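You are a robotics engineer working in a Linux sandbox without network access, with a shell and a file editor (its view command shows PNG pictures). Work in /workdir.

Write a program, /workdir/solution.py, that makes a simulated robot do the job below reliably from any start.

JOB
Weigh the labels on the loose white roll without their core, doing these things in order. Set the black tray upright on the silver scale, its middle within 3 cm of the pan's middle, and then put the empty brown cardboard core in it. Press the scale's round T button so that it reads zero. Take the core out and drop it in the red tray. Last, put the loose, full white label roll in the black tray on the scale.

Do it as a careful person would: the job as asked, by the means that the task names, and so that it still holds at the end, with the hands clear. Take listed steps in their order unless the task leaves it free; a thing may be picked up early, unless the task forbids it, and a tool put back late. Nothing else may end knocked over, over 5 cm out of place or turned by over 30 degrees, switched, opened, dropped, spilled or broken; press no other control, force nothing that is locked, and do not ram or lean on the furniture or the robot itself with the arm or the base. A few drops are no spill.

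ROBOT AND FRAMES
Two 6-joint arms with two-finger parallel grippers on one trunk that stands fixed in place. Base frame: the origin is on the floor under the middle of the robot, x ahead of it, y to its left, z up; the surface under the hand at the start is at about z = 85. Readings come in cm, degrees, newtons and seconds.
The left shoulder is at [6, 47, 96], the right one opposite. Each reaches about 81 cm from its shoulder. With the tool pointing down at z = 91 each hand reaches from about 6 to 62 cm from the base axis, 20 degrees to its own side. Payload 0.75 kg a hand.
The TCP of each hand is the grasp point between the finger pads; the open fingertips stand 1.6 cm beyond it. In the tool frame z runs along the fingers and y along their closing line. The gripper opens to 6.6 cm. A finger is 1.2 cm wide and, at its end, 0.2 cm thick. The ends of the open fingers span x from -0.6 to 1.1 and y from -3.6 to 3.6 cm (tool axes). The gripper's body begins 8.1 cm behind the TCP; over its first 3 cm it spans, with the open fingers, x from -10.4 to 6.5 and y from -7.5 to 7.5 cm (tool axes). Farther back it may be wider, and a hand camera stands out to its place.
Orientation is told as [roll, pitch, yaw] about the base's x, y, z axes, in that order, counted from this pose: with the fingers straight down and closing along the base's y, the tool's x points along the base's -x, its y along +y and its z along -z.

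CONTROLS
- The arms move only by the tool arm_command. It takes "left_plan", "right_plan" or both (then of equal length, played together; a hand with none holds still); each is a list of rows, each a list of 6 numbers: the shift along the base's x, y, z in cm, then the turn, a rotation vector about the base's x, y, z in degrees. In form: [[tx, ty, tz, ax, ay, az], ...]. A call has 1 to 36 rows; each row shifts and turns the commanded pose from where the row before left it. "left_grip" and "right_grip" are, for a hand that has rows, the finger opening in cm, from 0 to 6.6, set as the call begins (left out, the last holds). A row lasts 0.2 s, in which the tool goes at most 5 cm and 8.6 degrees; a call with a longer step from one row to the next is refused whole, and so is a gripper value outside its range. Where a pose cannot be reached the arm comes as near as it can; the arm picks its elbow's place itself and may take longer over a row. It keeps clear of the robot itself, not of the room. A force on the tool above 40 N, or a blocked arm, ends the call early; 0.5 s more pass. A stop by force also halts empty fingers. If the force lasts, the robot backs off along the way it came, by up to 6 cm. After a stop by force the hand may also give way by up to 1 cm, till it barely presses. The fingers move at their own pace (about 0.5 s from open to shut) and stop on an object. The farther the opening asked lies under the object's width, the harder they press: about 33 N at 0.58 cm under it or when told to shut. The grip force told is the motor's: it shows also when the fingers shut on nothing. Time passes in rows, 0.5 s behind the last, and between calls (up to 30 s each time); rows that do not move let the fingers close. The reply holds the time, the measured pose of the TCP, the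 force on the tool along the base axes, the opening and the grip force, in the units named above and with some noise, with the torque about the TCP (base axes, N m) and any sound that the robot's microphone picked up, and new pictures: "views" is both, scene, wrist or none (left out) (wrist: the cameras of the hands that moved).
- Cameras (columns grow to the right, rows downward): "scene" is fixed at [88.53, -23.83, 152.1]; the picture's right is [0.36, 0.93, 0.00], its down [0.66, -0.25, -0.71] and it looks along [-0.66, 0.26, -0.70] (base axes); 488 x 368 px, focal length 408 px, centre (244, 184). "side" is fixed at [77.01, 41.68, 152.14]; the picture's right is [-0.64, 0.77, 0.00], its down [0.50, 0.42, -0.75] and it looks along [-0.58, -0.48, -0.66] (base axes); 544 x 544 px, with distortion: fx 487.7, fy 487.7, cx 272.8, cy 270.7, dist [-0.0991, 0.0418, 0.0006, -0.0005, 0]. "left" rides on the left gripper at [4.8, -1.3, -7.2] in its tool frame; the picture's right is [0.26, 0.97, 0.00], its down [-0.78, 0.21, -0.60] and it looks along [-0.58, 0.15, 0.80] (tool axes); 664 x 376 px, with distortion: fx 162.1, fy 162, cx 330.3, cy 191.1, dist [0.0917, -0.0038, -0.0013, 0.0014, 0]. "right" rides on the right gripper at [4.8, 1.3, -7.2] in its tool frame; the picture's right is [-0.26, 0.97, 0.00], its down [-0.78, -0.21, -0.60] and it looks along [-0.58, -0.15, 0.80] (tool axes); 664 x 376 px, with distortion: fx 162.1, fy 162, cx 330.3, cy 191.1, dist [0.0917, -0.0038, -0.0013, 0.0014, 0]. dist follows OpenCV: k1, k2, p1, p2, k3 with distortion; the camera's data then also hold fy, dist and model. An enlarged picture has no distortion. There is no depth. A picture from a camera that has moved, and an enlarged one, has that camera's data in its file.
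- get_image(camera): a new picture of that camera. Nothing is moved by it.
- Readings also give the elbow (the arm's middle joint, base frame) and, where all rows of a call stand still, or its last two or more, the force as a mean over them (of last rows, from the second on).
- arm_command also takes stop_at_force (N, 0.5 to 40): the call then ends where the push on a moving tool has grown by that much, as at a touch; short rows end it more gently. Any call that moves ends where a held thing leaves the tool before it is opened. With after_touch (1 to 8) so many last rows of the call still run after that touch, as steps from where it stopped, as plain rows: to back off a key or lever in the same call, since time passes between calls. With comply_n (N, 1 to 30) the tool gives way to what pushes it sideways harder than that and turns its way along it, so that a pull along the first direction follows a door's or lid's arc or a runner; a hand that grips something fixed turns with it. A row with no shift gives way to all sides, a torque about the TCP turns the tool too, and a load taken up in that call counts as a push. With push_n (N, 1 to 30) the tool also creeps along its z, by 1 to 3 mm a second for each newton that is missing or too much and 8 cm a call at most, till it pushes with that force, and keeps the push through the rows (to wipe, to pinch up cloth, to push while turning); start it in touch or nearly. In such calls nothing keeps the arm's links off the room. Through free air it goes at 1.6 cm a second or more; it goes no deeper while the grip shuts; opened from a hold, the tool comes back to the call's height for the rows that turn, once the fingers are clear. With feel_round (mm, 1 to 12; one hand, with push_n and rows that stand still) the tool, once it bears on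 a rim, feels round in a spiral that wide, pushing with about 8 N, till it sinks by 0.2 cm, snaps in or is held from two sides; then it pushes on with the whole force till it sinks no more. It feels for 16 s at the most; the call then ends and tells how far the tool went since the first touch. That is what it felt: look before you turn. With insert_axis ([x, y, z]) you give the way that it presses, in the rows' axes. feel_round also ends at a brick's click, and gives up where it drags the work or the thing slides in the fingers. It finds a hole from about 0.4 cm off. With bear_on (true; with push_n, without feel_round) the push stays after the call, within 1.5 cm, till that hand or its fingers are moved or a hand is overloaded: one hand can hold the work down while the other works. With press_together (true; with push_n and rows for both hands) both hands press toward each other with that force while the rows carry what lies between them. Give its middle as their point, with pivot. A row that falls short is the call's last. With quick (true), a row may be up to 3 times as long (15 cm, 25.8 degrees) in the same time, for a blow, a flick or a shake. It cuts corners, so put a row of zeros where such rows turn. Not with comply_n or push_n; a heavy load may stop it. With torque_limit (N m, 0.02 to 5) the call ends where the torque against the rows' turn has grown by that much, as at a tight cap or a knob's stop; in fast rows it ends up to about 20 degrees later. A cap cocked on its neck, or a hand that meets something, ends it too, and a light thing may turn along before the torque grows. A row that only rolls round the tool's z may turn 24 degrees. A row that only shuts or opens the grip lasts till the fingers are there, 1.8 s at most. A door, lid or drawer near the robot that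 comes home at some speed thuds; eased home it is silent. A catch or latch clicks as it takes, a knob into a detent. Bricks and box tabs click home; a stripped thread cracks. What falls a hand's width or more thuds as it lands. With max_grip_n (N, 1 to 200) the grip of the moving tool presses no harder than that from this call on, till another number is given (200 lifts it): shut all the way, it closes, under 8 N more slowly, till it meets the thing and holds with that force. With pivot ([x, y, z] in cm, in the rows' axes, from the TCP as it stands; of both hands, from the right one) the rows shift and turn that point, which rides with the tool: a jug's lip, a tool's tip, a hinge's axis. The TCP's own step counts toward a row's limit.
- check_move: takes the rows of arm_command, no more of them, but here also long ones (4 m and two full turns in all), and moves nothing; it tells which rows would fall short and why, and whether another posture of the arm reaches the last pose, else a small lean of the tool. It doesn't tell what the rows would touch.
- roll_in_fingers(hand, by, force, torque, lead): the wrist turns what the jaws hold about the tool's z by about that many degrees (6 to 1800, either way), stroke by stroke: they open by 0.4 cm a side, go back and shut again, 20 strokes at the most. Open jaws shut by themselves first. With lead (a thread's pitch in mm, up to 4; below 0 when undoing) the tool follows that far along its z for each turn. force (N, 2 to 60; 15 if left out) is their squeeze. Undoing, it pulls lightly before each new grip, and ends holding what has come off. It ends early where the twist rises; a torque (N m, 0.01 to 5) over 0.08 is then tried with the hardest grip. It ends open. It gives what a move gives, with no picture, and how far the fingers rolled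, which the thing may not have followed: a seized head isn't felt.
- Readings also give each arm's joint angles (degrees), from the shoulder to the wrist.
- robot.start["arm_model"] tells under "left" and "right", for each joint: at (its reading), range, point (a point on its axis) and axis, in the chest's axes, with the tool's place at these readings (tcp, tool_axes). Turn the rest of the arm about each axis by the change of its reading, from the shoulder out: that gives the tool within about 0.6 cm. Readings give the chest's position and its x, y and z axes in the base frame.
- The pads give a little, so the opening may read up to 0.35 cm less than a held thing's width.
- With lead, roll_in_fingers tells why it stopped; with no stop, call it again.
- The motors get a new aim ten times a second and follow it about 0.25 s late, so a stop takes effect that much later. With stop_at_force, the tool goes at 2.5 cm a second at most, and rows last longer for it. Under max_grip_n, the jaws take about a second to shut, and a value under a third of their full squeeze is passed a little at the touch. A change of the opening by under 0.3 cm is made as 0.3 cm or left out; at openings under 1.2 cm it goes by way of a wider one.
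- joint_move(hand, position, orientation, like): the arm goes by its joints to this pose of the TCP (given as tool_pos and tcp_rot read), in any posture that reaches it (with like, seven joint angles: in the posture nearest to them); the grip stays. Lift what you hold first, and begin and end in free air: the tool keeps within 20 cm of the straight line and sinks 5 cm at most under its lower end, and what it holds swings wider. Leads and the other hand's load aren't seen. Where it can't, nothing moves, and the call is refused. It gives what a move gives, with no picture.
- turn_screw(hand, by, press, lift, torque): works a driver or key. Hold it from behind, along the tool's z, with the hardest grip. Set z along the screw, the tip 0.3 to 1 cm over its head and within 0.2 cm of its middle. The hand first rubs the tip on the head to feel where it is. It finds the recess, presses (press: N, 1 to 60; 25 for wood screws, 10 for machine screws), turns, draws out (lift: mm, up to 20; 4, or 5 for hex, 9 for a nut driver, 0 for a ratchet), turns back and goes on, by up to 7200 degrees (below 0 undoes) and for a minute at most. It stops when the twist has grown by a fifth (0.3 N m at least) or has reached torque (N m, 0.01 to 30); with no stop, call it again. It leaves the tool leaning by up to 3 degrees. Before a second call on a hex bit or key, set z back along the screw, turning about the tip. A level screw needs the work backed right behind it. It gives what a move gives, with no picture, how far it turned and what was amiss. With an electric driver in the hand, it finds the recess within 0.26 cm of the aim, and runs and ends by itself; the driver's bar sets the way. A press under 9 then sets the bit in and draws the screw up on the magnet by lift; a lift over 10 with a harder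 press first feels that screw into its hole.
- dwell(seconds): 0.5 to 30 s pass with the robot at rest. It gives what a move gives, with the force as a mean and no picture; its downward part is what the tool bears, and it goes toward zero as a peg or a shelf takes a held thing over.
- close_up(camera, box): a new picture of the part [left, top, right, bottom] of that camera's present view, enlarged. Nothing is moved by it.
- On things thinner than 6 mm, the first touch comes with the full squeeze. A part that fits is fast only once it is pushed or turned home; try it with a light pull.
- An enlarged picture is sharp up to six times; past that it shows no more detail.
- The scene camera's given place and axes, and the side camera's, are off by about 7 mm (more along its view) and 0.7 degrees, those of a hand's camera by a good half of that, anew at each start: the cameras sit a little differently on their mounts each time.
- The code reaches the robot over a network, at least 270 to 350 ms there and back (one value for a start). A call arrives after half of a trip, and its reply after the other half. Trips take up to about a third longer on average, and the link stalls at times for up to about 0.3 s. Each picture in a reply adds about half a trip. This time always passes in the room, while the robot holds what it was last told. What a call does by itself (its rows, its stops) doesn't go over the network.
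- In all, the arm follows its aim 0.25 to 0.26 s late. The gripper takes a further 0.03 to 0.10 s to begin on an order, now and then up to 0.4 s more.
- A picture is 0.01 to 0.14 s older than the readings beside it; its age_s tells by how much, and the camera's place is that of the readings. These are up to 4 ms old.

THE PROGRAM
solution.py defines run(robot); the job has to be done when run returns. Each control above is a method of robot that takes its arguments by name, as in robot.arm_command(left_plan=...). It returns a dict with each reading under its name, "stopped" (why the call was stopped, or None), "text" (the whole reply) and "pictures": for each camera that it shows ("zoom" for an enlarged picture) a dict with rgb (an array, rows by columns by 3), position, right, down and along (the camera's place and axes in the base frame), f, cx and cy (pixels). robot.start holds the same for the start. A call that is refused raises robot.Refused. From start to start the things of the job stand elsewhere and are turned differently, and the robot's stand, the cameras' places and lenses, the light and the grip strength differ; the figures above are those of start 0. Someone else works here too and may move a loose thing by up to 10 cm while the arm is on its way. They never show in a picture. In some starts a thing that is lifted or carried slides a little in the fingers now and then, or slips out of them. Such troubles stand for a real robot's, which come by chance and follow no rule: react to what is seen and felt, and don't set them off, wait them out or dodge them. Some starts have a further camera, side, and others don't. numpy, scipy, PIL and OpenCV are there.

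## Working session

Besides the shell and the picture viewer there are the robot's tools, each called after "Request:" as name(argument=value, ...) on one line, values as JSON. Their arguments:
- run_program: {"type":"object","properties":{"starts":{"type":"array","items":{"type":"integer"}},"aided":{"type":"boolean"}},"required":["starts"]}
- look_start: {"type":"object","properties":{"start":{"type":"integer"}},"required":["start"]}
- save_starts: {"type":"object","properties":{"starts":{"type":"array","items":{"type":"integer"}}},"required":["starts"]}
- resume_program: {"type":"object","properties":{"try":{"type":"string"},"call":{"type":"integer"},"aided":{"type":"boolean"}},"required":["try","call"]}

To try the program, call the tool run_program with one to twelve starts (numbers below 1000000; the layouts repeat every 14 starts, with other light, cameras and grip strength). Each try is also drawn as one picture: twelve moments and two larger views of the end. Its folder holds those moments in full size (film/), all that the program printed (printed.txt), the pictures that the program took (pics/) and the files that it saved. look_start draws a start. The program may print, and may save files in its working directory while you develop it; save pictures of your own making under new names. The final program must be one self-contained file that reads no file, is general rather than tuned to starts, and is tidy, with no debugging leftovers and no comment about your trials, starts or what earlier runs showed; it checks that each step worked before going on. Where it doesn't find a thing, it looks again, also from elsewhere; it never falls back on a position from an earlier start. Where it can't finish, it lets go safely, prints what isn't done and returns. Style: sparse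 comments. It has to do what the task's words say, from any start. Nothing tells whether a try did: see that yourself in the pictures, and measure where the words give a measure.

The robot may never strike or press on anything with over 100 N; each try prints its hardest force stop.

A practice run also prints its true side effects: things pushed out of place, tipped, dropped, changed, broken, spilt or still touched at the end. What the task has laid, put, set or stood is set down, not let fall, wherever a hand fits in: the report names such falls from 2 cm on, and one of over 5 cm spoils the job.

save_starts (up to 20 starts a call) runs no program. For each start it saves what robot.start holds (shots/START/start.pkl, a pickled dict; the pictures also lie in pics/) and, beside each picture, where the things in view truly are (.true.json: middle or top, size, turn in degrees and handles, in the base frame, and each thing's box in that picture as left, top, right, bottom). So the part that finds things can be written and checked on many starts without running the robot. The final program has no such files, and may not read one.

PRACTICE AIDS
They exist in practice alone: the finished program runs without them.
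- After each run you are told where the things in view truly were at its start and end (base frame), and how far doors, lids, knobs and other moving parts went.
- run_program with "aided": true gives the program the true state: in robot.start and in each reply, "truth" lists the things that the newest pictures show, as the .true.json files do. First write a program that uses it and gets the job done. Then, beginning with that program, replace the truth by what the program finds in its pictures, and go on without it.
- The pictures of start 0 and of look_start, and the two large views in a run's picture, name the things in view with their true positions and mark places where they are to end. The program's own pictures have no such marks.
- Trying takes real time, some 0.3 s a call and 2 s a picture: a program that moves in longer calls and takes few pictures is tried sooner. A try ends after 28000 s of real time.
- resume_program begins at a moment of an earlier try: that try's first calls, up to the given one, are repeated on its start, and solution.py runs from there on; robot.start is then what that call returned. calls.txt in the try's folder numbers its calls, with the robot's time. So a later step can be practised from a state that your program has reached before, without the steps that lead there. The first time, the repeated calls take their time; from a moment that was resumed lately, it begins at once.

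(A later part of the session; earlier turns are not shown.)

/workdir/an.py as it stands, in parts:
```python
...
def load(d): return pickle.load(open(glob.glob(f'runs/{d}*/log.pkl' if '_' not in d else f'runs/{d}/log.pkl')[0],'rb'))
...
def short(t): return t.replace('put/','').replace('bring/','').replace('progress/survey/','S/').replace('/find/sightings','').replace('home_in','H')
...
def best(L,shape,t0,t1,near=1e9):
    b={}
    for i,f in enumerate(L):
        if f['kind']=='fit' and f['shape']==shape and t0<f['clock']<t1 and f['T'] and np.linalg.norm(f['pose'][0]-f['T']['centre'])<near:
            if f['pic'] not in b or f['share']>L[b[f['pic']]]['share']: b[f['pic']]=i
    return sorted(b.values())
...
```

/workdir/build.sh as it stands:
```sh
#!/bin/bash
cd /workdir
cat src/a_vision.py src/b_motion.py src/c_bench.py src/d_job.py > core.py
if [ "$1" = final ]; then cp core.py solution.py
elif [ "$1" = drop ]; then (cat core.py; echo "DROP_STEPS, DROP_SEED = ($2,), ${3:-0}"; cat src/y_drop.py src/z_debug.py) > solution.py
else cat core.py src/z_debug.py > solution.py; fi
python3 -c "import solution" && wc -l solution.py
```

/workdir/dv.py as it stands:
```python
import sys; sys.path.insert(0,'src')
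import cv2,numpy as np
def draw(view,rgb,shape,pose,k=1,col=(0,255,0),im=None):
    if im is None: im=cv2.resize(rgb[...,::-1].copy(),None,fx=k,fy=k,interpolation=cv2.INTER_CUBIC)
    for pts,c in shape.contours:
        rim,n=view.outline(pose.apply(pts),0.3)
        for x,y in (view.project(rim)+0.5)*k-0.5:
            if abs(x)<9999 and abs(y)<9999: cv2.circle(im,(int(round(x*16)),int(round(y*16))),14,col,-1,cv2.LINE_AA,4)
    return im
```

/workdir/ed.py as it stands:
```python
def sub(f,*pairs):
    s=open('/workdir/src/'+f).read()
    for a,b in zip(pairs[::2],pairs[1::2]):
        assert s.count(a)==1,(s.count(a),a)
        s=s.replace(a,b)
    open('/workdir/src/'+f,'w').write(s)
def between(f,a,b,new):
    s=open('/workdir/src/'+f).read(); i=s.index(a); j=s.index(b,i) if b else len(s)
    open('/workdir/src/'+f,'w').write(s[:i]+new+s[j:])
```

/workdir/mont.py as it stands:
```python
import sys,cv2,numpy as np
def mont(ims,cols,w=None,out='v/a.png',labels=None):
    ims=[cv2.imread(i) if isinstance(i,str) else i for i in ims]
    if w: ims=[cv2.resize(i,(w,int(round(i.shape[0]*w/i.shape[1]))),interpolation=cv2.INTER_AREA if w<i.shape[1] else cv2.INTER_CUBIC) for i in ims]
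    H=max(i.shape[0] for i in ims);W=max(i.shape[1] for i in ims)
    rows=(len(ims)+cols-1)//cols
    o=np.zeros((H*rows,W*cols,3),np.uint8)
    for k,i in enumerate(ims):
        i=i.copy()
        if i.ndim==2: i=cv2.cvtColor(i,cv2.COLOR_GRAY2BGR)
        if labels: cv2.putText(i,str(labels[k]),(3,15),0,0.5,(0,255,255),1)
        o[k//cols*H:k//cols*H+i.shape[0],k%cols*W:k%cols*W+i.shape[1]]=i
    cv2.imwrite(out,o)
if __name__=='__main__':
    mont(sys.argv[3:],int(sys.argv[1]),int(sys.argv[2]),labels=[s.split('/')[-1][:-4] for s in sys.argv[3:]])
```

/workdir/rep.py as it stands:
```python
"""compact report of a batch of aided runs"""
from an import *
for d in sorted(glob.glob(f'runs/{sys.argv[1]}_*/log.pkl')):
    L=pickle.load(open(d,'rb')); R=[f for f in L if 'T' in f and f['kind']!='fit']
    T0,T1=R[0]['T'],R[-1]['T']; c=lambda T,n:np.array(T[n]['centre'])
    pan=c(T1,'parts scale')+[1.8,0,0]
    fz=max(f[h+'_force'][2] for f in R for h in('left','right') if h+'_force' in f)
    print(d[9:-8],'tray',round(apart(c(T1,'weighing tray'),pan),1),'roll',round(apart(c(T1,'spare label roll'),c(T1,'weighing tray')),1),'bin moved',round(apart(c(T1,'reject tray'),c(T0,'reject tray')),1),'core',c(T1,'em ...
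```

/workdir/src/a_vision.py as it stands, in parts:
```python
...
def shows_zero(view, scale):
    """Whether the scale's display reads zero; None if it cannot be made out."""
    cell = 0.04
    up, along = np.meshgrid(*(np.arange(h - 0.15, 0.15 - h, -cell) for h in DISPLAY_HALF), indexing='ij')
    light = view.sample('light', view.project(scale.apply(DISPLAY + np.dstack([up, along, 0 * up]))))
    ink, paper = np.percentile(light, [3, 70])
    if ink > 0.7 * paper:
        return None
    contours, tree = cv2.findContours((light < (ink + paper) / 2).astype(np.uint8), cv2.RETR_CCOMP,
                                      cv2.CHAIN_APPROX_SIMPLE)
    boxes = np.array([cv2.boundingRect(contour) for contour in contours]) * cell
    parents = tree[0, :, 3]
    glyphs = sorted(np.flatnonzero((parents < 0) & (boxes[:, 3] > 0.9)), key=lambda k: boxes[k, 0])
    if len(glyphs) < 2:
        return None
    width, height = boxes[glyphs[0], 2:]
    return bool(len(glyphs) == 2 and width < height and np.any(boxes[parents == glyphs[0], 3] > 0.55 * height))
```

Request:
run_program(starts=[16,28,39,45], aided=true)

```text
start 16: the program ran to its end; ended at 236 s after 150 calls; force stops 0; side effects: none; picture: runs/016_start16/film.png
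truly, at the start (base frame, cm): weighing tray middle [36.6, 25.6, 86.1], turned -135.0 degrees; parts scale pan top [49.8, 0.0, 86.8], turned -90.0 degrees; empty label core middle [42.8, -18.1, 86.3], turned -63.0 degrees; parts scale tare button middle [39.4, -5.5, 86.9], slid to -0.0 (shut 0.0, open 0.2); reject tray middle [29.0, -14.0, 86.1], turned -90.0 degrees; spare label roll middle [31.9, 3.2, 86.3], turned -54.0 degrees; 1000 microfarad 16 volt radial capacitor middle [29.0, -14.0, 86.0], turned 8.0 degrees; 1000 microfarad 16 volt radial capacitor middle [29.0, -16.6, 86.0], turned 16.0 degrees; 1000 microfarad 16 volt radial capacitor middle [29.0, -11.4, 86.0], turned 0.0 degrees; tester cover middle [51.4, -17.8, 92.0], turned to -0.0 degrees (shut 0.0, open 100.0); tester start key middle [50.8, -26.5, 90.2], slid to -0.0 (shut 0.0, open 0.2); parts scale middle [48.0, 0.0, 85.9], turned -90.0 degrees; tester switch middle [50.5, -31.3, 90.8], slid to 0.0 (shut 0.0, open 1.4); tester dial middle [56.8, -27.5, 90.9], turned to 0.0 degrees (shut 0.0, open 120.0); capacitor tester middle [56.0, -24.0, 90.0], turned -90.0 degrees; printer switch middle [53.3, 16.7, 91.3], slid to 0.0 (shut 0.0, open 1.4)
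truly, at the end (base frame, cm): weighing tray middle [49.7, -0.2, 87.9], turned -140.0 degrees; parts scale pan top [49.8, 0.0, 86.8], turned -90.0 degrees; empty label core middle [31.2, -17.8, 87.2], turned -69.0 degrees; parts scale tare button middle [39.4, -5.5, 86.9], slid to -0.0 (shut 0.0, open 0.2); reject tray middle [29.0, -14.0, 86.1], turned -90.0 degrees; spare label roll middle [50.1, 0.3, 88.5], turned -58.0 degrees; 1000 microfarad 16 volt radial capacitor middle [29.0, -16.5, 86.0], turned 17.0 degrees; 1000 microfarad 16 volt radial capacitor middle [29.0, -14.0, 86.0], turned 8.0 degrees; 1000 microfarad 16 volt radial capacitor middle [29.0, -11.4, 86.0], turned 0.0 degrees; tester switch middle [50.5, -31.3, 90.8], slid to 0.0 (shut 0.0, open 1.4); tester start key middle [50.8, -26.5, 90.2], slid to -0.0 (shut 0.0, open 0.2); tester cover middle [51.4, -17.8, 92.0], turned to -0.0 degrees (shut 0.0, open 100.0); print key middle [53.1, 23.5, 90.7], slid to -0.0 (shut 0.0, open 0.2); tester dial middle [56.8, -27.5, 90.9], turned to 0.0 degrees (shut 0.0, open 120.0); printer switch middle [53.3, 16.7, 91.3], slid to 0.0 (shut 0.0, open 1.4); capacitor tester middle [56.0, -24.0, 90.0], turned -90.0 degrees
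truly, parts that move: parts scale tare button slides from 0 (shut) to 2 (open) mm: -0 at the start, -0 to 2 on the way, -0 at the end; tester cover turns from 0 (shut) to 100 (open) degrees: -0 at the start, -0 to -0 on the way, -0 at the end; tester start key slides from 0 (shut) to 2 (open) mm: -0 at the start, -0 to -0 on the way, -0 at the end; tester switch slides from 0 (shut) to 14 (open) mm: 0 at the start, 0 to 0 on the way, 0 at the end; tester dial turns from 0 (shut) to 120 (open) degrees: 0 at the start, 0 to 0 on the way, 0 at the end; printer switch slides from 0 (shut) to 14 (open) mm: 0 at the start, 0 to 0 on the way, 0 at the end; print key slides from 0 (shut) to 2 (open) mm: -0 at the start, -0 to -0 on the way, -0 at the end; printer lid turns from 0 (shut) to 100 (open) degrees: -0 at the start, -0 to -0 on the way, -0 at the end
Next: set the black tray on the scale
  plan black tray left az -45 lean 28 twist -5 tilt 0 off [0. 0. 0.] t 14.6
Next: put the core in the black tray
  plan core right az 45 lean 28 twist -5 tilt 0 off [ 1.08  1.22 -0.19] t 76.0
Next: zero the scale
Next: drop the core in the red tray
  plan core right az 30 lean 28 twist 10 tilt 0 off [ 1.6   1.44 -0.13] t 147.0
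Next: put the label roll in the black tray
  plan label roll left az -45 lean 28 twist -5 tilt 0 off [ 1.76  1.31 -0.09] t 191.9
Done: the scale shows the weight of the labels without their core.
cpu 16 clock 234 calls 150

start 28: the program ran to its end; ended at 257 s after 172 calls; force stops 0; side effects: none; picture: runs/016_start28/film.png
truly, at the start (base frame, cm): weighing tray middle [38.4, 23.0, 86.1], turned -135.0 degrees; parts scale pan top [54.8, 0.0, 86.8], turned -90.0 degrees; empty label core middle [42.1, -27.3, 86.3], turned 161.0 degrees; parts scale tare button middle [44.4, -5.5, 86.9], slid to -0.0 (shut 0.0, open 0.2); reject tray middle [34.0, -14.0, 86.1], turned -90.0 degrees; spare label roll middle [30.7, 1.0, 86.3], turned -9.0 degrees; 1000 microfarad 16 volt radial capacitor middle [34.0, -16.6, 86.0], turned 16.0 degrees; 1000 microfarad 16 volt radial capacitor middle [34.0, -14.0, 86.0], turned 8.0 degrees; 1000 microfarad 16 volt radial capacitor middle [34.0, -11.4, 86.0], turned 0.0 degrees; tester cover middle [56.4, -17.8, 92.0], turned to -0.0 degrees (shut 0.0, open 100.0); tester start key middle [55.8, -26.5, 90.2], slid to -0.0 (shut 0.0, open 0.2); tester switch middle [55.5, -31.3, 90.8], slid to 0.0 (shut 0.0, open 1.4); parts scale middle [53.0, 0.0, 85.9], turned -90.0 degrees; printer switch middle [58.3, 16.7, 91.3], slid to 0.0 (shut 0.0, open 1.4); tester dial middle [61.8, -27.5, 90.9], turned to 0.0 degrees (shut 0.0, open 120.0); capacitor tester middle [61.0, -24.0, 90.0], turned -90.0 degrees
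truly, at the end (base frame, cm): weighing tray middle [54.8, 0.2, 87.9], turned -149.0 degrees; parts scale pan top [54.8, 0.0, 86.8], turned -90.0 degrees; empty label core middle [32.1, -17.7, 87.2], turned 161.0 degrees; parts scale tare button middle [44.4, -5.5, 86.9], slid to -0.0 (shut 0.0, open 0.2); reject tray middle [34.0, -14.0, 86.1], turned -90.0 degrees; spare label roll middle [54.8, -0.1, 88.5], turned -14.0 degrees; 1000 microfarad 16 volt radial capacitor middle [34.0, -16.6, 86.0], turned 16.0 degrees; 1000 microfarad 16 volt radial capacitor middle [34.0, -14.0, 86.0], turned 8.0 degrees; 1000 microfarad 16 volt radial capacitor middle [34.0, -11.4, 86.0], turned 0.0 degrees; tester switch middle [55.5, -31.3, 90.8], slid to 0.0 (shut 0.0, open 1.4); tester start key middle [55.8, -26.5, 90.2], slid to -0.0 (shut 0.0, open 0.2); tester cover middle [56.4, -17.8, 92.0], turned to -0.0 degrees (shut 0.0, open 100.0); print key middle [58.1, 23.5, 90.7], slid to -0.0 (shut 0.0, open 0.2); tester dial middle [61.8, -27.5, 90.9], turned to 0.0 degrees (shut 0.0, open 120.0); printer switch middle [58.3, 16.7, 91.3], slid to 0.0 (shut 0.0, open 1.4); capacitor tester middle [61.0, -24.0, 90.0], turned -90.0 degrees
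truly, parts that move: parts scale tare button slides from 0 (shut) to 2 (open) mm: -0 at the start, -0 to 2 on the way, -0 at the end; tester cover turns from 0 (shut) to 100 (open) degrees: -0 at the start, -0 to -0 on the way, -0 at the end; tester start key slides from 0 (shut) to 2 (open) mm: -0 at the start, -0 to -0 on the way, -0 at the end; tester switch slides from 0 (shut) to 14 (open) mm: 0 at the start, 0 to 0 on the way, 0 at the end; printer switch slides from 0 (shut) to 14 (open) mm: 0 at the start, 0 to 0 on the way, 0 at the end; tester dial turns from 0 (shut) to 120 (open) degrees: 0 at the start, 0 to 0 on the way, 0 at the end; print key slides from 0 (shut) to 2 (open) mm: -0 at the start, -0 to -0 on the way, -0 at the end; printer lid turns from 0 (shut) to 100 (open) degrees: -0 at the start, -0 to -0 on the way, -0 at the end
Next: set the black tray on the scale
  plan black tray left az -45 lean 28 twist -15 tilt 0 off [0. 0. 0.] t 7.0
Next: put the core in the black tray
  plan core right az 45 lean 35 twist -15 tilt 0 off [ 0.08 -1.45  0.04] t 71.5
Trouble: the core is not where it was expected
Next: put the core in the black tray
  plan core right az 15 lean 35 twist 15 tilt 0 off [ 0.08 -1.45  0.04] t 90.8
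Next: zero the scale
Next: drop the core in the red tray
  plan core left az -45 lean 42 twist -5 tilt 0 off [ 0.32 -0.94 -0.22] t 167.4
Next: put the label roll in the black tray
  plan label roll left az -45 lean 35 twist -5 tilt 0 off [ 0.27 -1.48  0.19] t 212.9
Done: the scale shows the weight of the labels without their core.
cpu 20 clock 255 calls 172

start 39: the program ran to its end; ended at 273 s after 184 calls; force stops 0; side effects: none; picture: runs/016_start39/film.png
truly, at the start (base frame, cm): weighing tray middle [36.9, 28.1, 86.1], turned 74.0 degrees; parts scale pan top [49.8, 0.0, 86.8], turned -90.0 degrees; empty label core middle [29.7, -22.7, 86.3], turned 80.0 degrees; parts scale tare button middle [39.4, -5.5, 86.9], slid to -0.0 (shut 0.0, open 0.2); reject tray middle [29.0, -14.0, 86.1], turned -90.0 degrees; spare label roll middle [26.5, 9.3, 86.3], turned 119.0 degrees; 1000 microfarad 16 volt radial capacitor middle [29.0, -11.4, 86.0], turned 0.0 degrees; 1000 microfarad 16 volt radial capacitor middle [29.0, -14.0, 86.0], turned 8.0 degrees; 1000 microfarad 16 volt radial capacitor middle [29.0, -16.6, 86.0], turned 16.0 degrees; tester cover middle [51.4, -17.8, 92.0], turned to -0.0 degrees (shut 0.0, open 100.0); parts scale middle [48.0, 0.0, 85.9], turned -90.0 degrees; printer switch middle [53.3, 16.7, 91.3], slid to 0.0 (shut 0.0, open 1.4); print key middle [53.1, 23.5, 90.7], slid to -0.0 (shut 0.0, open 0.2); tester start key middle [50.8, -26.5, 90.2], slid to -0.0 (shut 0.0, open 0.2); tester switch middle [50.5, -31.3, 90.8], slid to 0.0 (shut 0.0, open 1.4); label printer middle [56.1, 20.0, 87.7], turned -90.0 degrees
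truly, at the end (base frame, cm): weighing tray middle [50.2, -0.5, 87.9], turned 59.0 degrees; parts scale pan top [49.8, 0.0, 86.8], turned -90.0 degrees; empty label core middle [31.2, -17.8, 87.2], turned 106.0 degrees; parts scale tare button middle [39.4, -5.5, 86.9], slid to -0.0 (shut 0.0, open 0.2); reject tray middle [29.0, -14.0, 86.1], turned -90.0 degrees; spare label roll middle [49.9, -0.5, 88.5], turned 114.0 degrees; 1000 microfarad 16 volt radial capacitor middle [28.9, -16.5, 86.1], turned 17.0 degrees; 1000 microfarad 16 volt radial capacitor middle [29.0, -14.0, 86.0], turned 8.0 degrees; 1000 microfarad 16 volt radial capacitor middle [29.0, -11.4, 86.0], turned 0.0 degrees; tester switch middle [50.5, -31.3, 90.8], slid to 0.0 (shut 0.0, open 1.4); tester start key middle [50.8, -26.5, 90.2], slid to -0.0 (shut 0.0, open 0.2); print key middle [53.1, 23.5, 90.7], slid to -0.0 (shut 0.0, open 0.2); tester cover middle [51.4, -17.8, 92.0], turned to -0.0 degrees (shut 0.0, open 100.0); printer switch middle [53.3, 16.7, 91.3], slid to 0.0 (shut 0.0, open 1.4); tester dial middle [56.8, -27.5, 90.9], turned to 0.0 degrees (shut 0.0, open 120.0); capacitor tester middle [56.0, -24.0, 90.0], turned -90.0 degrees
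truly, parts that move: parts scale tare button slides from 0 (shut) to 2 (open) mm: -0 at the start, -0 to 2 on the way, -0 at the end; tester cover turns from 0 (shut) to 100 (open) degrees: -0 at the start, -0 to -0 on the way, -0 at the end; printer switch slides from 0 (shut) to 14 (open) mm: 0 at the start, 0 to 0 on the way, 0 at the end; print key slides from 0 (shut) to 2 (open) mm: -0 at the start, -0 to -0 on the way, -0 at the end; tester start key slides from 0 (shut) to 2 (open) mm: -0 at the start, -0 to -0 on the way, -0 at the end; tester switch slides from 0 (shut) to 14 (open) mm: 0 at the start, 0 to 0 on the way, 0 at the end; tester dial turns from 0 (shut) to 120 (open) degrees: 0 at the start, 0 to 0 on the way, 0 at the end; printer lid turns from 0 (shut) to 100 (open) degrees: -0 at the start, -0 to -0 on the way, -0 at the end
Next: set the black tray on the scale
  plan black tray left az -16 lean 28 twist -14 tilt 0 off [0. 0. 0.] t 7.1
Next: put the core in the black tray
  plan core right az 60 lean 28 twist -10 tilt 0 off [-0.09  0.24 -0.06] t 68.1
Trouble: the core is not where it was expected
Next: put the core in the black tray
  plan core right az 45 lean 28 twist 5 tilt 0 off [-0.09  0.24 -0.06] t 96.7
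Next: zero the scale
Next: drop the core in the red tray
  plan core right az 15 lean 28 twist 25 tilt 0 off [-0.77  0.54 -0.37] t 175.5
Next: put the label roll in the black tray
  plan label roll left az -45 lean 28 twist -5 tilt 0 off [-0.67  0.32 -0.15] t 220.7
Done: the scale shows the weight of the labels without their core.
cpu 33 clock 270 calls 184

start 45: the program ran to its end; ended at 235 s after 170 calls; force stops 0; side effects: none; picture: runs/016_start45/film.png
truly, at the start (base frame, cm): weighing tray middle [36.9, 29.4, 86.1], turned 36.0 degrees; parts scale pan top [49.8, 0.0, 86.8], turned -90.0 degrees; empty label core middle [40.7, -23.8, 86.3], turned 131.0 degrees; parts scale tare button middle [39.4, -5.5, 86.9], slid to -0.0 (shut 0.0, open 0.2); reject tray middle [29.0, -14.0, 86.1], turned -90.0 degrees; spare label roll middle [25.8, 4.0, 86.3], turned 100.0 degrees; 1000 microfarad 16 volt radial capacitor middle [29.0, -16.6, 86.0], turned 16.0 degrees; 1000 microfarad 16 volt radial capacitor middle [29.0, -14.0, 86.0], turned 8.0 degrees; 1000 microfarad 16 volt radial capacitor middle [29.0, -11.4, 86.0], turned 0.0 degrees; tester cover middle [51.4, -17.8, 92.0], turned to -0.0 degrees (shut 0.0, open 100.0); parts scale middle [48.0, 0.0, 85.9], turned -90.0 degrees; printer switch middle [53.3, 16.7, 91.3], slid to 0.0 (shut 0.0, open 1.4); tester start key middle [50.8, -26.5, 90.2], slid to -0.0 (shut 0.0, open 0.2); tester switch middle [50.5, -31.3, 90.8], slid to 0.0 (shut 0.0, open 1.4); print key middle [53.1, 23.5, 90.7], slid to -0.0 (shut 0.0, open 0.2); tester dial middle [56.8, -27.5, 90.9], turned to 0.0 degrees (shut 0.0, open 120.0)
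truly, at the end (base frame, cm): weighing tray middle [49.7, 0.6, 87.9], turned 30.0 degrees; parts scale pan top [49.8, 0.0, 86.8], turned -90.0 degrees; empty label core middle [26.9, -17.7, 87.2], turned 134.0 degrees; parts scale tare button middle [39.4, -5.5, 86.9], slid to -0.0 (shut 0.0, open 0.2); reject tray middle [29.0, -14.0, 86.1], turned -90.0 degrees; spare label roll middle [49.7, 0.7, 88.5], turned 96.0 degrees; 1000 microfarad 16 volt radial capacitor middle [29.0, -16.6, 86.0], turned 16.0 degrees; 1000 microfarad 16 volt radial capacitor middle [29.0, -14.0, 86.0], turned 8.0 degrees; 1000 microfarad 16 volt radial capacitor middle [29.0, -11.4, 86.0], turned 0.0 degrees; tester switch middle [50.5, -31.3, 90.8], slid to 0.0 (shut 0.0, open 1.4); tester start key middle [50.8, -26.5, 90.2], slid to -0.0 (shut 0.0, open 0.2); print key middle [53.1, 23.5, 90.7], slid to -0.0 (shut 0.0, open 0.2); tester cover middle [51.4, -17.8, 92.0], turned to -0.0 degrees (shut 0.0, open 100.0); printer switch middle [53.3, 16.7, 91.3], slid to 0.0 (shut 0.0, open 1.4); tester dial middle [56.8, -27.5, 90.9], turned to 0.0 degrees (shut 0.0, open 120.0); capacitor tester middle [56.0, -24.0, 90.0], turned -90.0 degrees
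truly, parts that move: parts scale tare button slides from 0 (shut) to 2 (open) mm: -0 at the start, -0 to 2 on the way, -0 at the end; tester cover turns from 0 (shut) to 100 (open) degrees: -0 at the start, -0 to -0 on the way, -0 at the end; printer switch slides from 0 (shut) to 14 (open) mm: 0 at the start, 0 to 0 on the way, 0 at the end; tester start key slides from 0 (shut) to 2 (open) mm: -0 at the start, -0 to -0 on the way, -0 at the end; tester switch slides from 0 (shut) to 14 (open) mm: 0 at the start, 0 to 0 on the way, 0 at the end; print key slides from 0 (shut) to 2 (open) mm: -0 at the start, -0 to -0 on the way, -0 at the end; tester dial turns from 0 (shut) to 120 (open) degrees: 0 at the start, 0 to 0 on the way, 0 at the end; printer lid turns from 0 (shut) to 100 (open) degrees: -0 at the start, -0 to -0 on the way, -0 at the end
Next: set the black tray on the scale
  plan black tray left az -54 lean 21 twist -6 tilt 0 off [0. 0. 0.] t 6.8
Next: put the core in the black tray
  plan core right az 30 lean 28 twist 10 tilt 0 off [ 1.65  0.84 -0.02] t 67.5
Next: zero the scale
Next: drop the core in the red tray
  plan core left az -45 lean 42 twist -5 tilt 0 off [ 2.21  0.43 -0.47] t 147.2
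Next: put the label roll in the black tray
  plan label roll left az -45 lean 28 twist -5 tilt 0 off [1.89 0.8  0.05] t 192.6
Done: the scale shows the weight of the labels without their core.
cpu 21 clock 233 calls 170
```

```bash
cd /workdir && python3 rep.py 016; cat an.py | head -80
```

```text
start16 tray 0.2 roll 0.6 bin moved 0.0 core [ 2.2 -3.8  1.1] fz 10.6
start28 tray 0.2 roll 0.3 bin moved 0.0 core [-1.9 -3.7  1.1] fz 11.5
start39 tray 0.6 roll 0.3 bin moved 0.0 core [ 2.2 -3.8  1.1] fz 11.8
start45 tray 0.6 roll 0.1 bin moved 0.0 core [-2.1 -3.7  1.1] fz 12.7
import sys,pickle,glob
from core import *
from dv import draw
from mont import mont
np.set_printoptions(precision=2,suppress=True,linewidth=200)
SH={s.name:s for s in (TRAY,BIN,CORE,ROLL,SCALE)}
def load(d): return pickle.load(open(glob.glob(f'runs/{d}*/log.pkl' if '_' not in d else f'runs/{d}/log.pkl')[0],'rb'))
def picture(L,pid):
    p=dict(L[pid[0]]['pictures'][pid[1]]); p['rgb']=cv2.imdecode(p['rgb'],1); return p
def view(L,f):
    p=picture(L,f['pic']); v=View(p,f['white'],f['eye']-p['position'])
    v.maps['open']=np.unpackbits(f['open'])[:v.size.prod()].reshape(v.size[::-1]).astype(np.float32); return v,p
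def short(t): return t.replace('put/','').replace('bring/','').replace('progress/survey/','S/').replace('/find/sightings','').replace('home_in','H')
def fits(L,sel=lambda i,f:True,show=True,pr=True,cols=6,w=330,out='v/a.png'):
    ims=[];lab=[]
    for i,f in enumerate(L):
        if f['kind']!='fit' or f['shape'] not in SH or not sel(i,f): continue
        p=Pose(*f['pose']); e=p.p-np.array(f['T']['centre']) if f['T'] else p.p
        if pr: print(i,f"t{f['clock']:.0f}",short(f['tag']),f['pic'][1],f['shape'],f"{f['share']:.2f}",e,f'tilt {p.tilt:.0f}')
        if show:
            v,pic=view(L,f); k=3 if f['pic'][1] in('scene','side') else 1
            im=draw(v,pic['rgb'],SH[f['shape']],p,k)
            if k==3:
                c=np.clip((v.project(p.apply(BUTTON) if f['shape']=='scale' else p.p)*3).astype(int),[220,160],v.size*3-[220,160]); im=im[c[1]-160:c[1]+160,c[0]-220:c[0]+220]
            elif f['pic'][1]!='zoom': im=im[0:320,110:550]
            else: im=cv2.resize(im,None,fx=320/max(im.shape[0],im.shape[1]*320/440),fy=320/max(im.shape[0],im.shape[1]*320/440)); im=cv2.copyMakeBorder(im,0,320-im.shape[0],0,max(0,440-im.shape[1]),0)
            ims.append(im); lab.append(f"{i} {f['share']:.2f}")
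    if ims: mont(ims,cols,w,out=out,labels=lab)
def moves(L,a=0,b=1e9):
    for i,f in enumerate(L):
        if f['kind']=='moved' and a<=f['clock']<=b:
            g=Pose(*f['goal']); e=g.step_to(Pose(*f['b']))
            print(i,f"t{f['clock']:.0f}",f['arm'][0],short(f['tag']),'d',(g.p-f['a'][0]).round(1),'err',e[:3],f'{np.linalg.norm(e[3:]):.1f}',f['slack'][0].round(1)[1:],f['slack'][1].round(1)[1:])
def calls(L,t0,t1,hand,names=('empty label core',)):
    for i,f in enumerate(L):
        if 'args' in f and 'clock' in f and t0<f['clock']<t1 and f['kind']=='arm_command':
            print(i,'t%.0f'%f['clock'],short(f['tag']).replace('/_move/move',''),np.array(f[hand+'_tool_pos']),f[hand+'_finger_gap'],f[hand+'_gripper_force'],np.array(f[hand+'_force']),*[(f['T'][n]['centre'],f['T'][n].get('tilt')) for n in names])
def best(L,shape,t0,t1,near=1e9):
    b={}
    for i,f in enumerate(L):
        if f['kind']=='fit' and f['shape']==shape and t0<f['clock']<t1 and f['T'] and np.linalg.norm(f['pose'][0]-f['T']['centre'])<near:
            if f['pic'] not in b or f['share']>L[b[f['pic']]]['share']: b[f['pic']]=i
    return sorted(b.values())
def multi(items,cols=4,w=400,pr=True):
    """items: (L, indices)"""
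    M=[]
    for L,ix in items:
        for i in ix:
            f=dict(L[i]); M.append((L,i))
    ims=[]
    for L,i in M:
        fits(L,lambda j,f:j==i,pr=pr,cols=1,w=w,out='v/_t.png'); ims.append(cv2.imread('v/_t.png'))
    h=max(m.shape[0] for m in ims); ims=[cv2.copyMakeBorder(m,0,h-m.shape[0],0,0,0) for m in ims]
    ims+=[0*ims[0]]*(-len(ims)%cols)
    cv2.imwrite('v/a.png',np.vstack([np.hstack(ims[k:k+cols]) for k in range(0,len(ims),cols)]))
```

```bash
cd /workdir && python3 - <<'E'
from an import *
for d,t0,t1 in (('016_start28',65,95),('016_start39',60,100)):
    L=load(d); print(d)
    last=None
    for f in L:
        if 'T' in f and f['kind']!='fit' and t0<f.get('clock',0)<t1:
            c=f['T']['empty label core']['centre']
            if c!=last: print(' t',f['clock'],c,short(f['tag'])); last=c
    for i in best(L,'core',t0,t1):
        f=L[i]; print('  ',i,'t%.0f'%f['clock'],short(f['tag']),f['pic'][1],'%.2f'%f['share'],f['pose'][0]-f['T']['centre'])
E
```

```text
016_start28
 t 66.7 [42.1, -27.3, 86.3] withdraw/park/_move/move
 t 83.7 [37.0, -28.7, 86.3] pick/H/settle/_move/move
   139 t72 S/find/unmoved scene 0.41 [-0.44  1.09  0.  ]
   140 t72 S/find/unmoved side 0.40 [-0.62  0.76  0.  ]
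   142 t72 S/match zoom 1.00 [-0.49  0.93 -0.  ]
   154 t80 pick/H/spot/match/best_of right 1.00 [ 1.06  1.71 -0.93]
   167 t85 pick/H/spot/match right 0.00 [ 5.83  2.81 -0.47]
   196 t91 S/match zoom 1.00 [-0.53  0.98 -0.  ]
016_start39
 t 61.7 [29.7, -22.7, 86.3] set_down/release/grip
 t 89.2 [29.5, -23.1, 86.3] pick/H/settle/_move/move
 t 90.3 [26.5, -31.7, 86.3] pick/H/view/picture
   179 t68 S/find/unmoved scene 0.44 [ 1.18 -0.34 -0.  ]
   180 t68 S/find/unmoved side 0.47 [ 1.16 -0.56 -0.  ]
   182 t68 S/match zoom 1.00 [ 1.14 -0.5  -0.01]
   190 t86 pick/H/spot/match/best_of right 0.97 [ 0.29  0.76 -1.42]
   207 t90 pick/H/spot/match right 0.00 [ 3.35  9.49 -0.92]
   240 t97 S/match zoom 1.00 [ 1.26 -0.53 -0.01]
```

```bash
cd /workdir && python3 - <<'E'
from ed import *
sub('a_vision.py',"if ink > 0.7 * paper:","if ink >= 0.7 * paper:")
E
./build.sh
```

```text
1056 solution.py
```

Request:
run_program(starts=[26,27,29,30,31,32,33,34,35,36,37,38], aided=true)

```text
start 26: the program ran to its end; ended at 239 s after 168 calls; force stops 0; side effects: none; picture: runs/017_start26/film.png
truly, at the start (base frame, cm): weighing tray middle [33.8, 12.6, 86.1], turned 136.0 degrees; parts scale pan top [54.8, 5.0, 86.8], turned -90.0 degrees; empty label core middle [45.6, -22.6, 86.3], turned 33.0 degrees; parts scale tare button middle [44.4, -0.5, 86.9], slid to -0.0 (shut 0.0, open 0.2); reject tray middle [34.0, -9.0, 86.1], turned -90.0 degrees; spare label roll middle [32.1, 28.3, 86.3], turned -10.0 degrees; 1000 microfarad 16 volt radial capacitor middle [34.0, -11.6, 86.0], turned 16.0 degrees; 1000 microfarad 16 volt radial capacitor middle [34.0, -9.0, 86.0], turned 8.0 degrees; 1000 microfarad 16 volt radial capacitor middle [34.0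, -6.4, 86.0], turned 0.0 degrees; tester cover middle [56.4, -12.8, 92.0], turned to -0.0 degrees (shut 0.0, open 100.0); tester start key middle [55.8, -21.5, 90.2], slid to -0.0 (shut 0.0, open 0.2); tester switch middle [55.5, -26.3, 90.8], slid to 0.0 (shut 0.0, open 1.4); parts scale middle [53.0, 5.0, 85.9], turned -90.0 degrees; printer switch middle [58.3, 21.7, 91.3], slid to 0.0 (shut 0.0, open 1.4); print key middle [58.1, 28.5, 90.7], slid to -0.0 (shut 0.0, open 0.2); tester dial middle [61.8, -22.5, 90.9], turned to 0.0 degrees (shut 0.0, open 120.0)
truly, at the end (base frame, cm): weighing tray middle [54.6, 4.8, 87.9], turned 137.0 degrees; parts scale pan top [54.8, 5.0, 86.8], turned -90.0 degrees; empty label core middle [32.0, -5.8, 87.2], turned 6.0 degrees; parts scale tare button middle [44.4, -0.5, 86.9], slid to -0.0 (shut 0.0, open 0.2); reject tray middle [33.9, -9.0, 86.1], turned -90.0 degrees; spare label roll middle [55.0, 4.7, 88.5], turned 4.0 degrees; 1000 microfarad 16 volt radial capacitor middle [33.9, -11.6, 86.1], turned 16.0 degrees; 1000 microfarad 16 volt radial capacitor middle [33.9, -9.0, 86.1], turned 8.0 degrees; 1000 microfarad 16 volt radial capacitor middle [33.6, -6.6, 86.0], turned 0.0 degrees; tester switch middle [55.5, -26.3, 90.8], slid to 0.0 (shut 0.0, open 1.4); tester start key middle [55.8, -21.5, 90.2], slid to -0.0 (shut 0.0, open 0.2); print key middle [58.1, 28.5, 90.7], slid to -0.0 (shut 0.0, open 0.2); printer switch middle [58.3, 21.7, 91.3], slid to 0.0 (shut 0.0, open 1.4); tester cover middle [56.4, -12.8, 92.0], turned to -0.0 degrees (shut 0.0, open 100.0); tester dial middle [61.8, -22.5, 90.9], turned to 0.0 degrees (shut 0.0, open 120.0); label printer middle [61.1, 25.0, 87.7], turned -90.0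 degrees
truly, parts that move: parts scale tare button slides from 0 (shut) to 2 (open) mm: -0 at the start, -0 to 2 on the way, -0 at the end; tester cover turns from 0 (shut) to 100 (open) degrees: -0 at the start, -0 to -0 on the way, -0 at the end; tester start key slides from 0 (shut) to 2 (open) mm: -0 at the start, -0 to -0 on the way, -0 at the end; tester switch slides from 0 (shut) to 14 (open) mm: 0 at the start, 0 to 0 on the way, 0 at the end; printer switch slides from 0 (shut) to 14 (open) mm: 0 at the start, 0 to 0 on the way, 0 at the end; print key slides from 0 (shut) to 2 (open) mm: -0 at the start, -0 to -0 on the way, -0 at the end; tester dial turns from 0 (shut) to 120 (open) degrees: 0 at the start, 0 to 0 on the way, 0 at the end; printer lid turns from 0 (shut) to 100 (open) degrees: -0 at the start, -0 to -0 on the way, -0 at the end
Next: set the black tray on the scale
  plan black tray left az -44 lean 28 twist 4 tilt 0 off [0. 0. 0.] t 6.5
Next: put the core in the black tray
  plan core right az 60 lean 42 twist -10 tilt 0 off [-0.88 -0.63  0.06] t 56.7
Next: zero the scale
Next: drop the core in the red tray
  plan core left az -45 lean 28 twist -5 tilt 0 off [-0.25 -0.51 -0.21] t 140.6
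Next: put the label roll in the black tray
  plan label roll left az -15 lean 35 twist 15 tilt 0 off [-0.12 -0.65 -0.22] t 181.9
Done: the scale shows the weight of the labels without their core.
cpu 21 clock 237 calls 168

start 27: the program ran to its end; ended at 264 s after 177 calls; force stops 0; side effects: none; picture: runs/017_start27/film.png
truly, at the start (base frame, cm): weighing tray middle [40.7, 30.8, 86.1], turned -137.0 degrees; parts scale pan top [54.8, 5.0, 86.8], turned -90.0 degrees; empty label core middle [47.0, -22.5, 86.3], turned 136.0 degrees; parts scale tare button middle [44.4, -0.5, 86.9], slid to -0.0 (shut 0.0, open 0.2); reject tray middle [34.0, -9.0, 86.1], turned -90.0 degrees; spare label roll middle [39.5, 18.0, 86.3], turned -173.0 degrees; 1000 microfarad 16 volt radial capacitor middle [34.0, -9.0, 86.0], turned 8.0 degrees; 1000 microfarad 16 volt radial capacitor middle [34.0, -6.4, 86.0], turned 0.0 degrees; 1000 microfarad 16 volt radial capacitor middle [34.0, -11.6, 86.0], turned 16.0 degrees; parts scale middle [53.0, 5.0, 85.9], turned -90.0 degrees; printer switch middle [58.3, 21.7, 91.3], slid to 0.0 (shut 0.0, open 1.4); print key middle [58.1, 28.5, 90.7], slid to -0.0 (shut 0.0, open 0.2); tester cover middle [56.4, -12.8, 92.0], turned to -0.0 degrees (shut 0.0, open 100.0); label printer middle [61.1, 25.0, 87.7], turned -90.0 degrees; tester start key middle [55.8, -21.5, 90.2], slid to -0.0 (shut 0.0, open 0.2); printer lid middle [65.3, 25.0, 90.8], turned to -0.0 degrees (shut 0.0, open 100.0)
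truly, at the end (base frame, cm): weighing tray middle [55.4, 5.9, 87.9], turned -141.0 degrees; parts scale pan top [54.8, 5.0, 86.8], turned -90.0 degrees; empty label core middle [36.2, -12.8, 86.7], turned 100.0 degrees; parts scale tare button middle [44.4, -0.5, 86.9], slid to -0.0 (shut 0.0, open 0.2); reject tray middle [34.0, -9.0, 86.1], turned -90.0 degrees; spare label roll middle [55.6, 5.8, 88.5], turned 154.0 degrees; 1000 microfarad 16 volt radial capacitor middle [34.0, -11.6, 86.0], turned 16.0 degrees; 1000 microfarad 16 volt radial capacitor middle [34.0, -9.0, 86.1], turned 8.0 degrees; 1000 microfarad 16 volt radial capacitor middle [34.0, -6.4, 86.1], turned 0.0 degrees; tester switch middle [55.5, -26.3, 90.8], slid to 0.0 (shut 0.0, open 1.4); print key middle [58.1, 28.5, 90.7], slid to -0.0 (shut 0.0, open 0.2); tester start key middle [55.8, -21.5, 90.2], slid to -0.0 (shut 0.0, open 0.2); printer switch middle [58.3, 21.7, 91.3], slid to 0.0 (shut 0.0, open 1.4); tester cover middle [56.4, -12.8, 92.0], turned to -0.0 degrees (shut 0.0, open 100.0); tester dial middle [61.8, -22.5, 90.9], turned to 0.0 degrees (shut 0.0, open 120.0); label printer middle [61.1, 25.0, 87.7], turned -90.0 degrees
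truly, parts that move: parts scale tare button slides from 0 (shut) to 2 (open) mm: -0 at the start, -0 to 2 on the way, -0 at the end; printer switch slides from 0 (shut) to 14 (open) mm: 0 at the start, 0 to 0 on the way, 0 at the end; print key slides from 0 (shut) to 2 (open) mm: -0 at the start, -0 to -0 on the way, -0 at the end; tester cover turns from 0 (shut) to 100 (open) degrees: -0 at the start, -0 to -0 on the way, -0 at the end; tester start key slides from 0 (shut) to 2 (open) mm: -0 at the start, -0 to -0 on the way, -0 at the end; printer lid turns from 0 (shut) to 100 (open) degrees: -0 at the start, -0 to -0 on the way, -0 at the end; tester switch slides from 0 (shut) to 14 (open) mm: 0 at the start, 0 to 0 on the way, 0 at the end; tester dial turns from 0 (shut) to 120 (open) degrees: 0 at the start, 0 to 0 on the way, 0 at the end
Next: set the black tray on the scale
  plan black tray left az -48 lean 21 twist -2 tilt 0 off [0. 0. 0.] t 7.0
Next: put the core in the black tray
  plan core right az 60 lean 48 twist -20 tilt 0 off [ 2.17 -0.08  0.09] t 56.4
Next: zero the scale
Next: drop the core in the red tray
  plan core left az -45 lean 28 twist -5 tilt 0 off [ 1.83  0.4  -0.15] t 136.0
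Next: put the label roll in the black tray
  plan label roll left az -45 lean 28 twist 5 tilt 0 off [ 1.95 -0.41  0.04] t 183.4
Trouble: stopped in row 3 (left hand): the held thing left the tool; the commanded pose is now the measured one
Next: put the label roll in the black tray
  plan label roll left az -15 lean 28 twist -25 tilt 0 off [ 1.63 -0.31 -0.08] t 215.9
Done: the scale shows the weight of the labels without their core.
cpu 18 clock 258 calls 177

start 29: the program ran to its end; ended at 247 s after 161 calls; force stops 0; side effects: none; picture: runs/017_start29/film.png
truly, at the start (base frame, cm): weighing tray middle [31.1, 21.0, 86.1], turned -115.0 degrees; parts scale pan top [49.8, 0.0, 86.8], turned -90.0 degrees; empty label core middle [43.2, -20.7, 86.3], turned -16.0 degrees; parts scale tare button middle [39.4, -5.5, 86.9], slid to -0.0 (shut 0.0, open 0.2); reject tray middle [29.0, -14.0, 86.1], turned -90.0 degrees; spare label roll middle [23.6, 0.7, 86.3], turned 70.0 degrees; 1000 microfarad 16 volt radial capacitor middle [29.0, -11.4, 86.0], turned 0.0 degrees; 1000 microfarad 16 volt radial capacitor middle [29.0, -14.0, 86.0], turned 8.0 degrees; 1000 microfarad 16 volt radial capacitor middle [29.0, -16.6, 86.0], turned 16.0 degrees; printer switch middle [53.3, 16.7, 91.3], slid to 0.0 (shut 0.0, open 1.4); parts scale middle [48.0, 0.0, 85.9], turned -90.0 degrees; print key middle [53.1, 23.5, 90.7], slid to -0.0 (shut 0.0, open 0.2); label printer middle [56.1, 20.0, 87.7], turned -90.0 degrees; tester cover middle [51.4, -17.8, 92.0], turned to -0.0 degrees (shut 0.0, open 100.0); printer lid middle [60.3, 20.0, 90.8], turned to -0.0 degrees (shut 0.0, open 100.0); tester start key middle [50.8, -26.5, 90.2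], slid to -0.0 (shut 0.0, open 0.2)
truly, at the end (base frame, cm): weighing tray middle [49.5, 0.3, 87.9], turned -119.0 degrees; parts scale pan top [49.8, 0.0, 86.8], turned -90.0 degrees; empty label core middle [26.7, -17.6, 87.2], turned -59.0 degrees; parts scale tare button middle [39.4, -5.5, 86.9], slid to -0.0 (shut 0.0, open 0.2); reject tray middle [28.8, -14.1, 86.1], turned -91.0 degrees; spare label roll middle [49.7, 0.1, 88.5], turned 81.0 degrees; 1000 microfarad 16 volt radial capacitor middle [28.9, -16.7, 86.0], turned 16.0 degrees; 1000 microfarad 16 volt radial capacitor middle [28.8, -14.1, 86.1], turned 7.0 degrees; 1000 microfarad 16 volt radial capacitor middle [28.9, -11.5, 86.1], turned -1.0 degrees; tester switch middle [50.5, -31.3, 90.8], slid to 0.0 (shut 0.0, open 1.4); tester start key middle [50.8, -26.5, 90.2], slid to -0.0 (shut 0.0, open 0.2); print key middle [53.1, 23.5, 90.7], slid to -0.0 (shut 0.0, open 0.2); tester cover middle [51.4, -17.8, 92.0], turned to -0.0 degrees (shut 0.0, open 100.0); printer switch middle [53.3, 16.7, 91.3], slid to 0.0 (shut 0.0, open 1.4); tester dial middle [56.8, -27.5, 90.9], turned to 0.0 degrees (shut 0.0, open 120.0); capacitor tester middle [56.0, -24.0, 90.0], turned -90.0 degrees
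truly, parts that move: parts scale tare button slides from 0 (shut) to 2 (open) mm: -0 at the start, -0 to 2 on the way, -0 at the end; printer switch slides from 0 (shut) to 14 (open) mm: 0 at the start, 0 to 0 on the way, 0 at the end; print key slides from 0 (shut) to 2 (open) mm: -0 at the start, -0 to -0 on the way, -0 at the end; tester cover turns from 0 (shut) to 100 (open) degrees: -0 at the start, -0 to -0 on the way, -0 at the end; printer lid turns from 0 (shut) to 100 (open) degrees: -0 at the start, -0 to -0 on the way, -0 at the end; tester start key slides from 0 (shut) to 2 (open) mm: -0 at the start, -0 to -0 on the way, -0 at the end; tester switch slides from 0 (shut) to 14 (open) mm: 0 at the start, 0 to 0 on the way, 0 at the end; tester dial turns from 0 (shut) to 120 (open) degrees: 0 at the start, 0 to 0 on the way, 0 at the end
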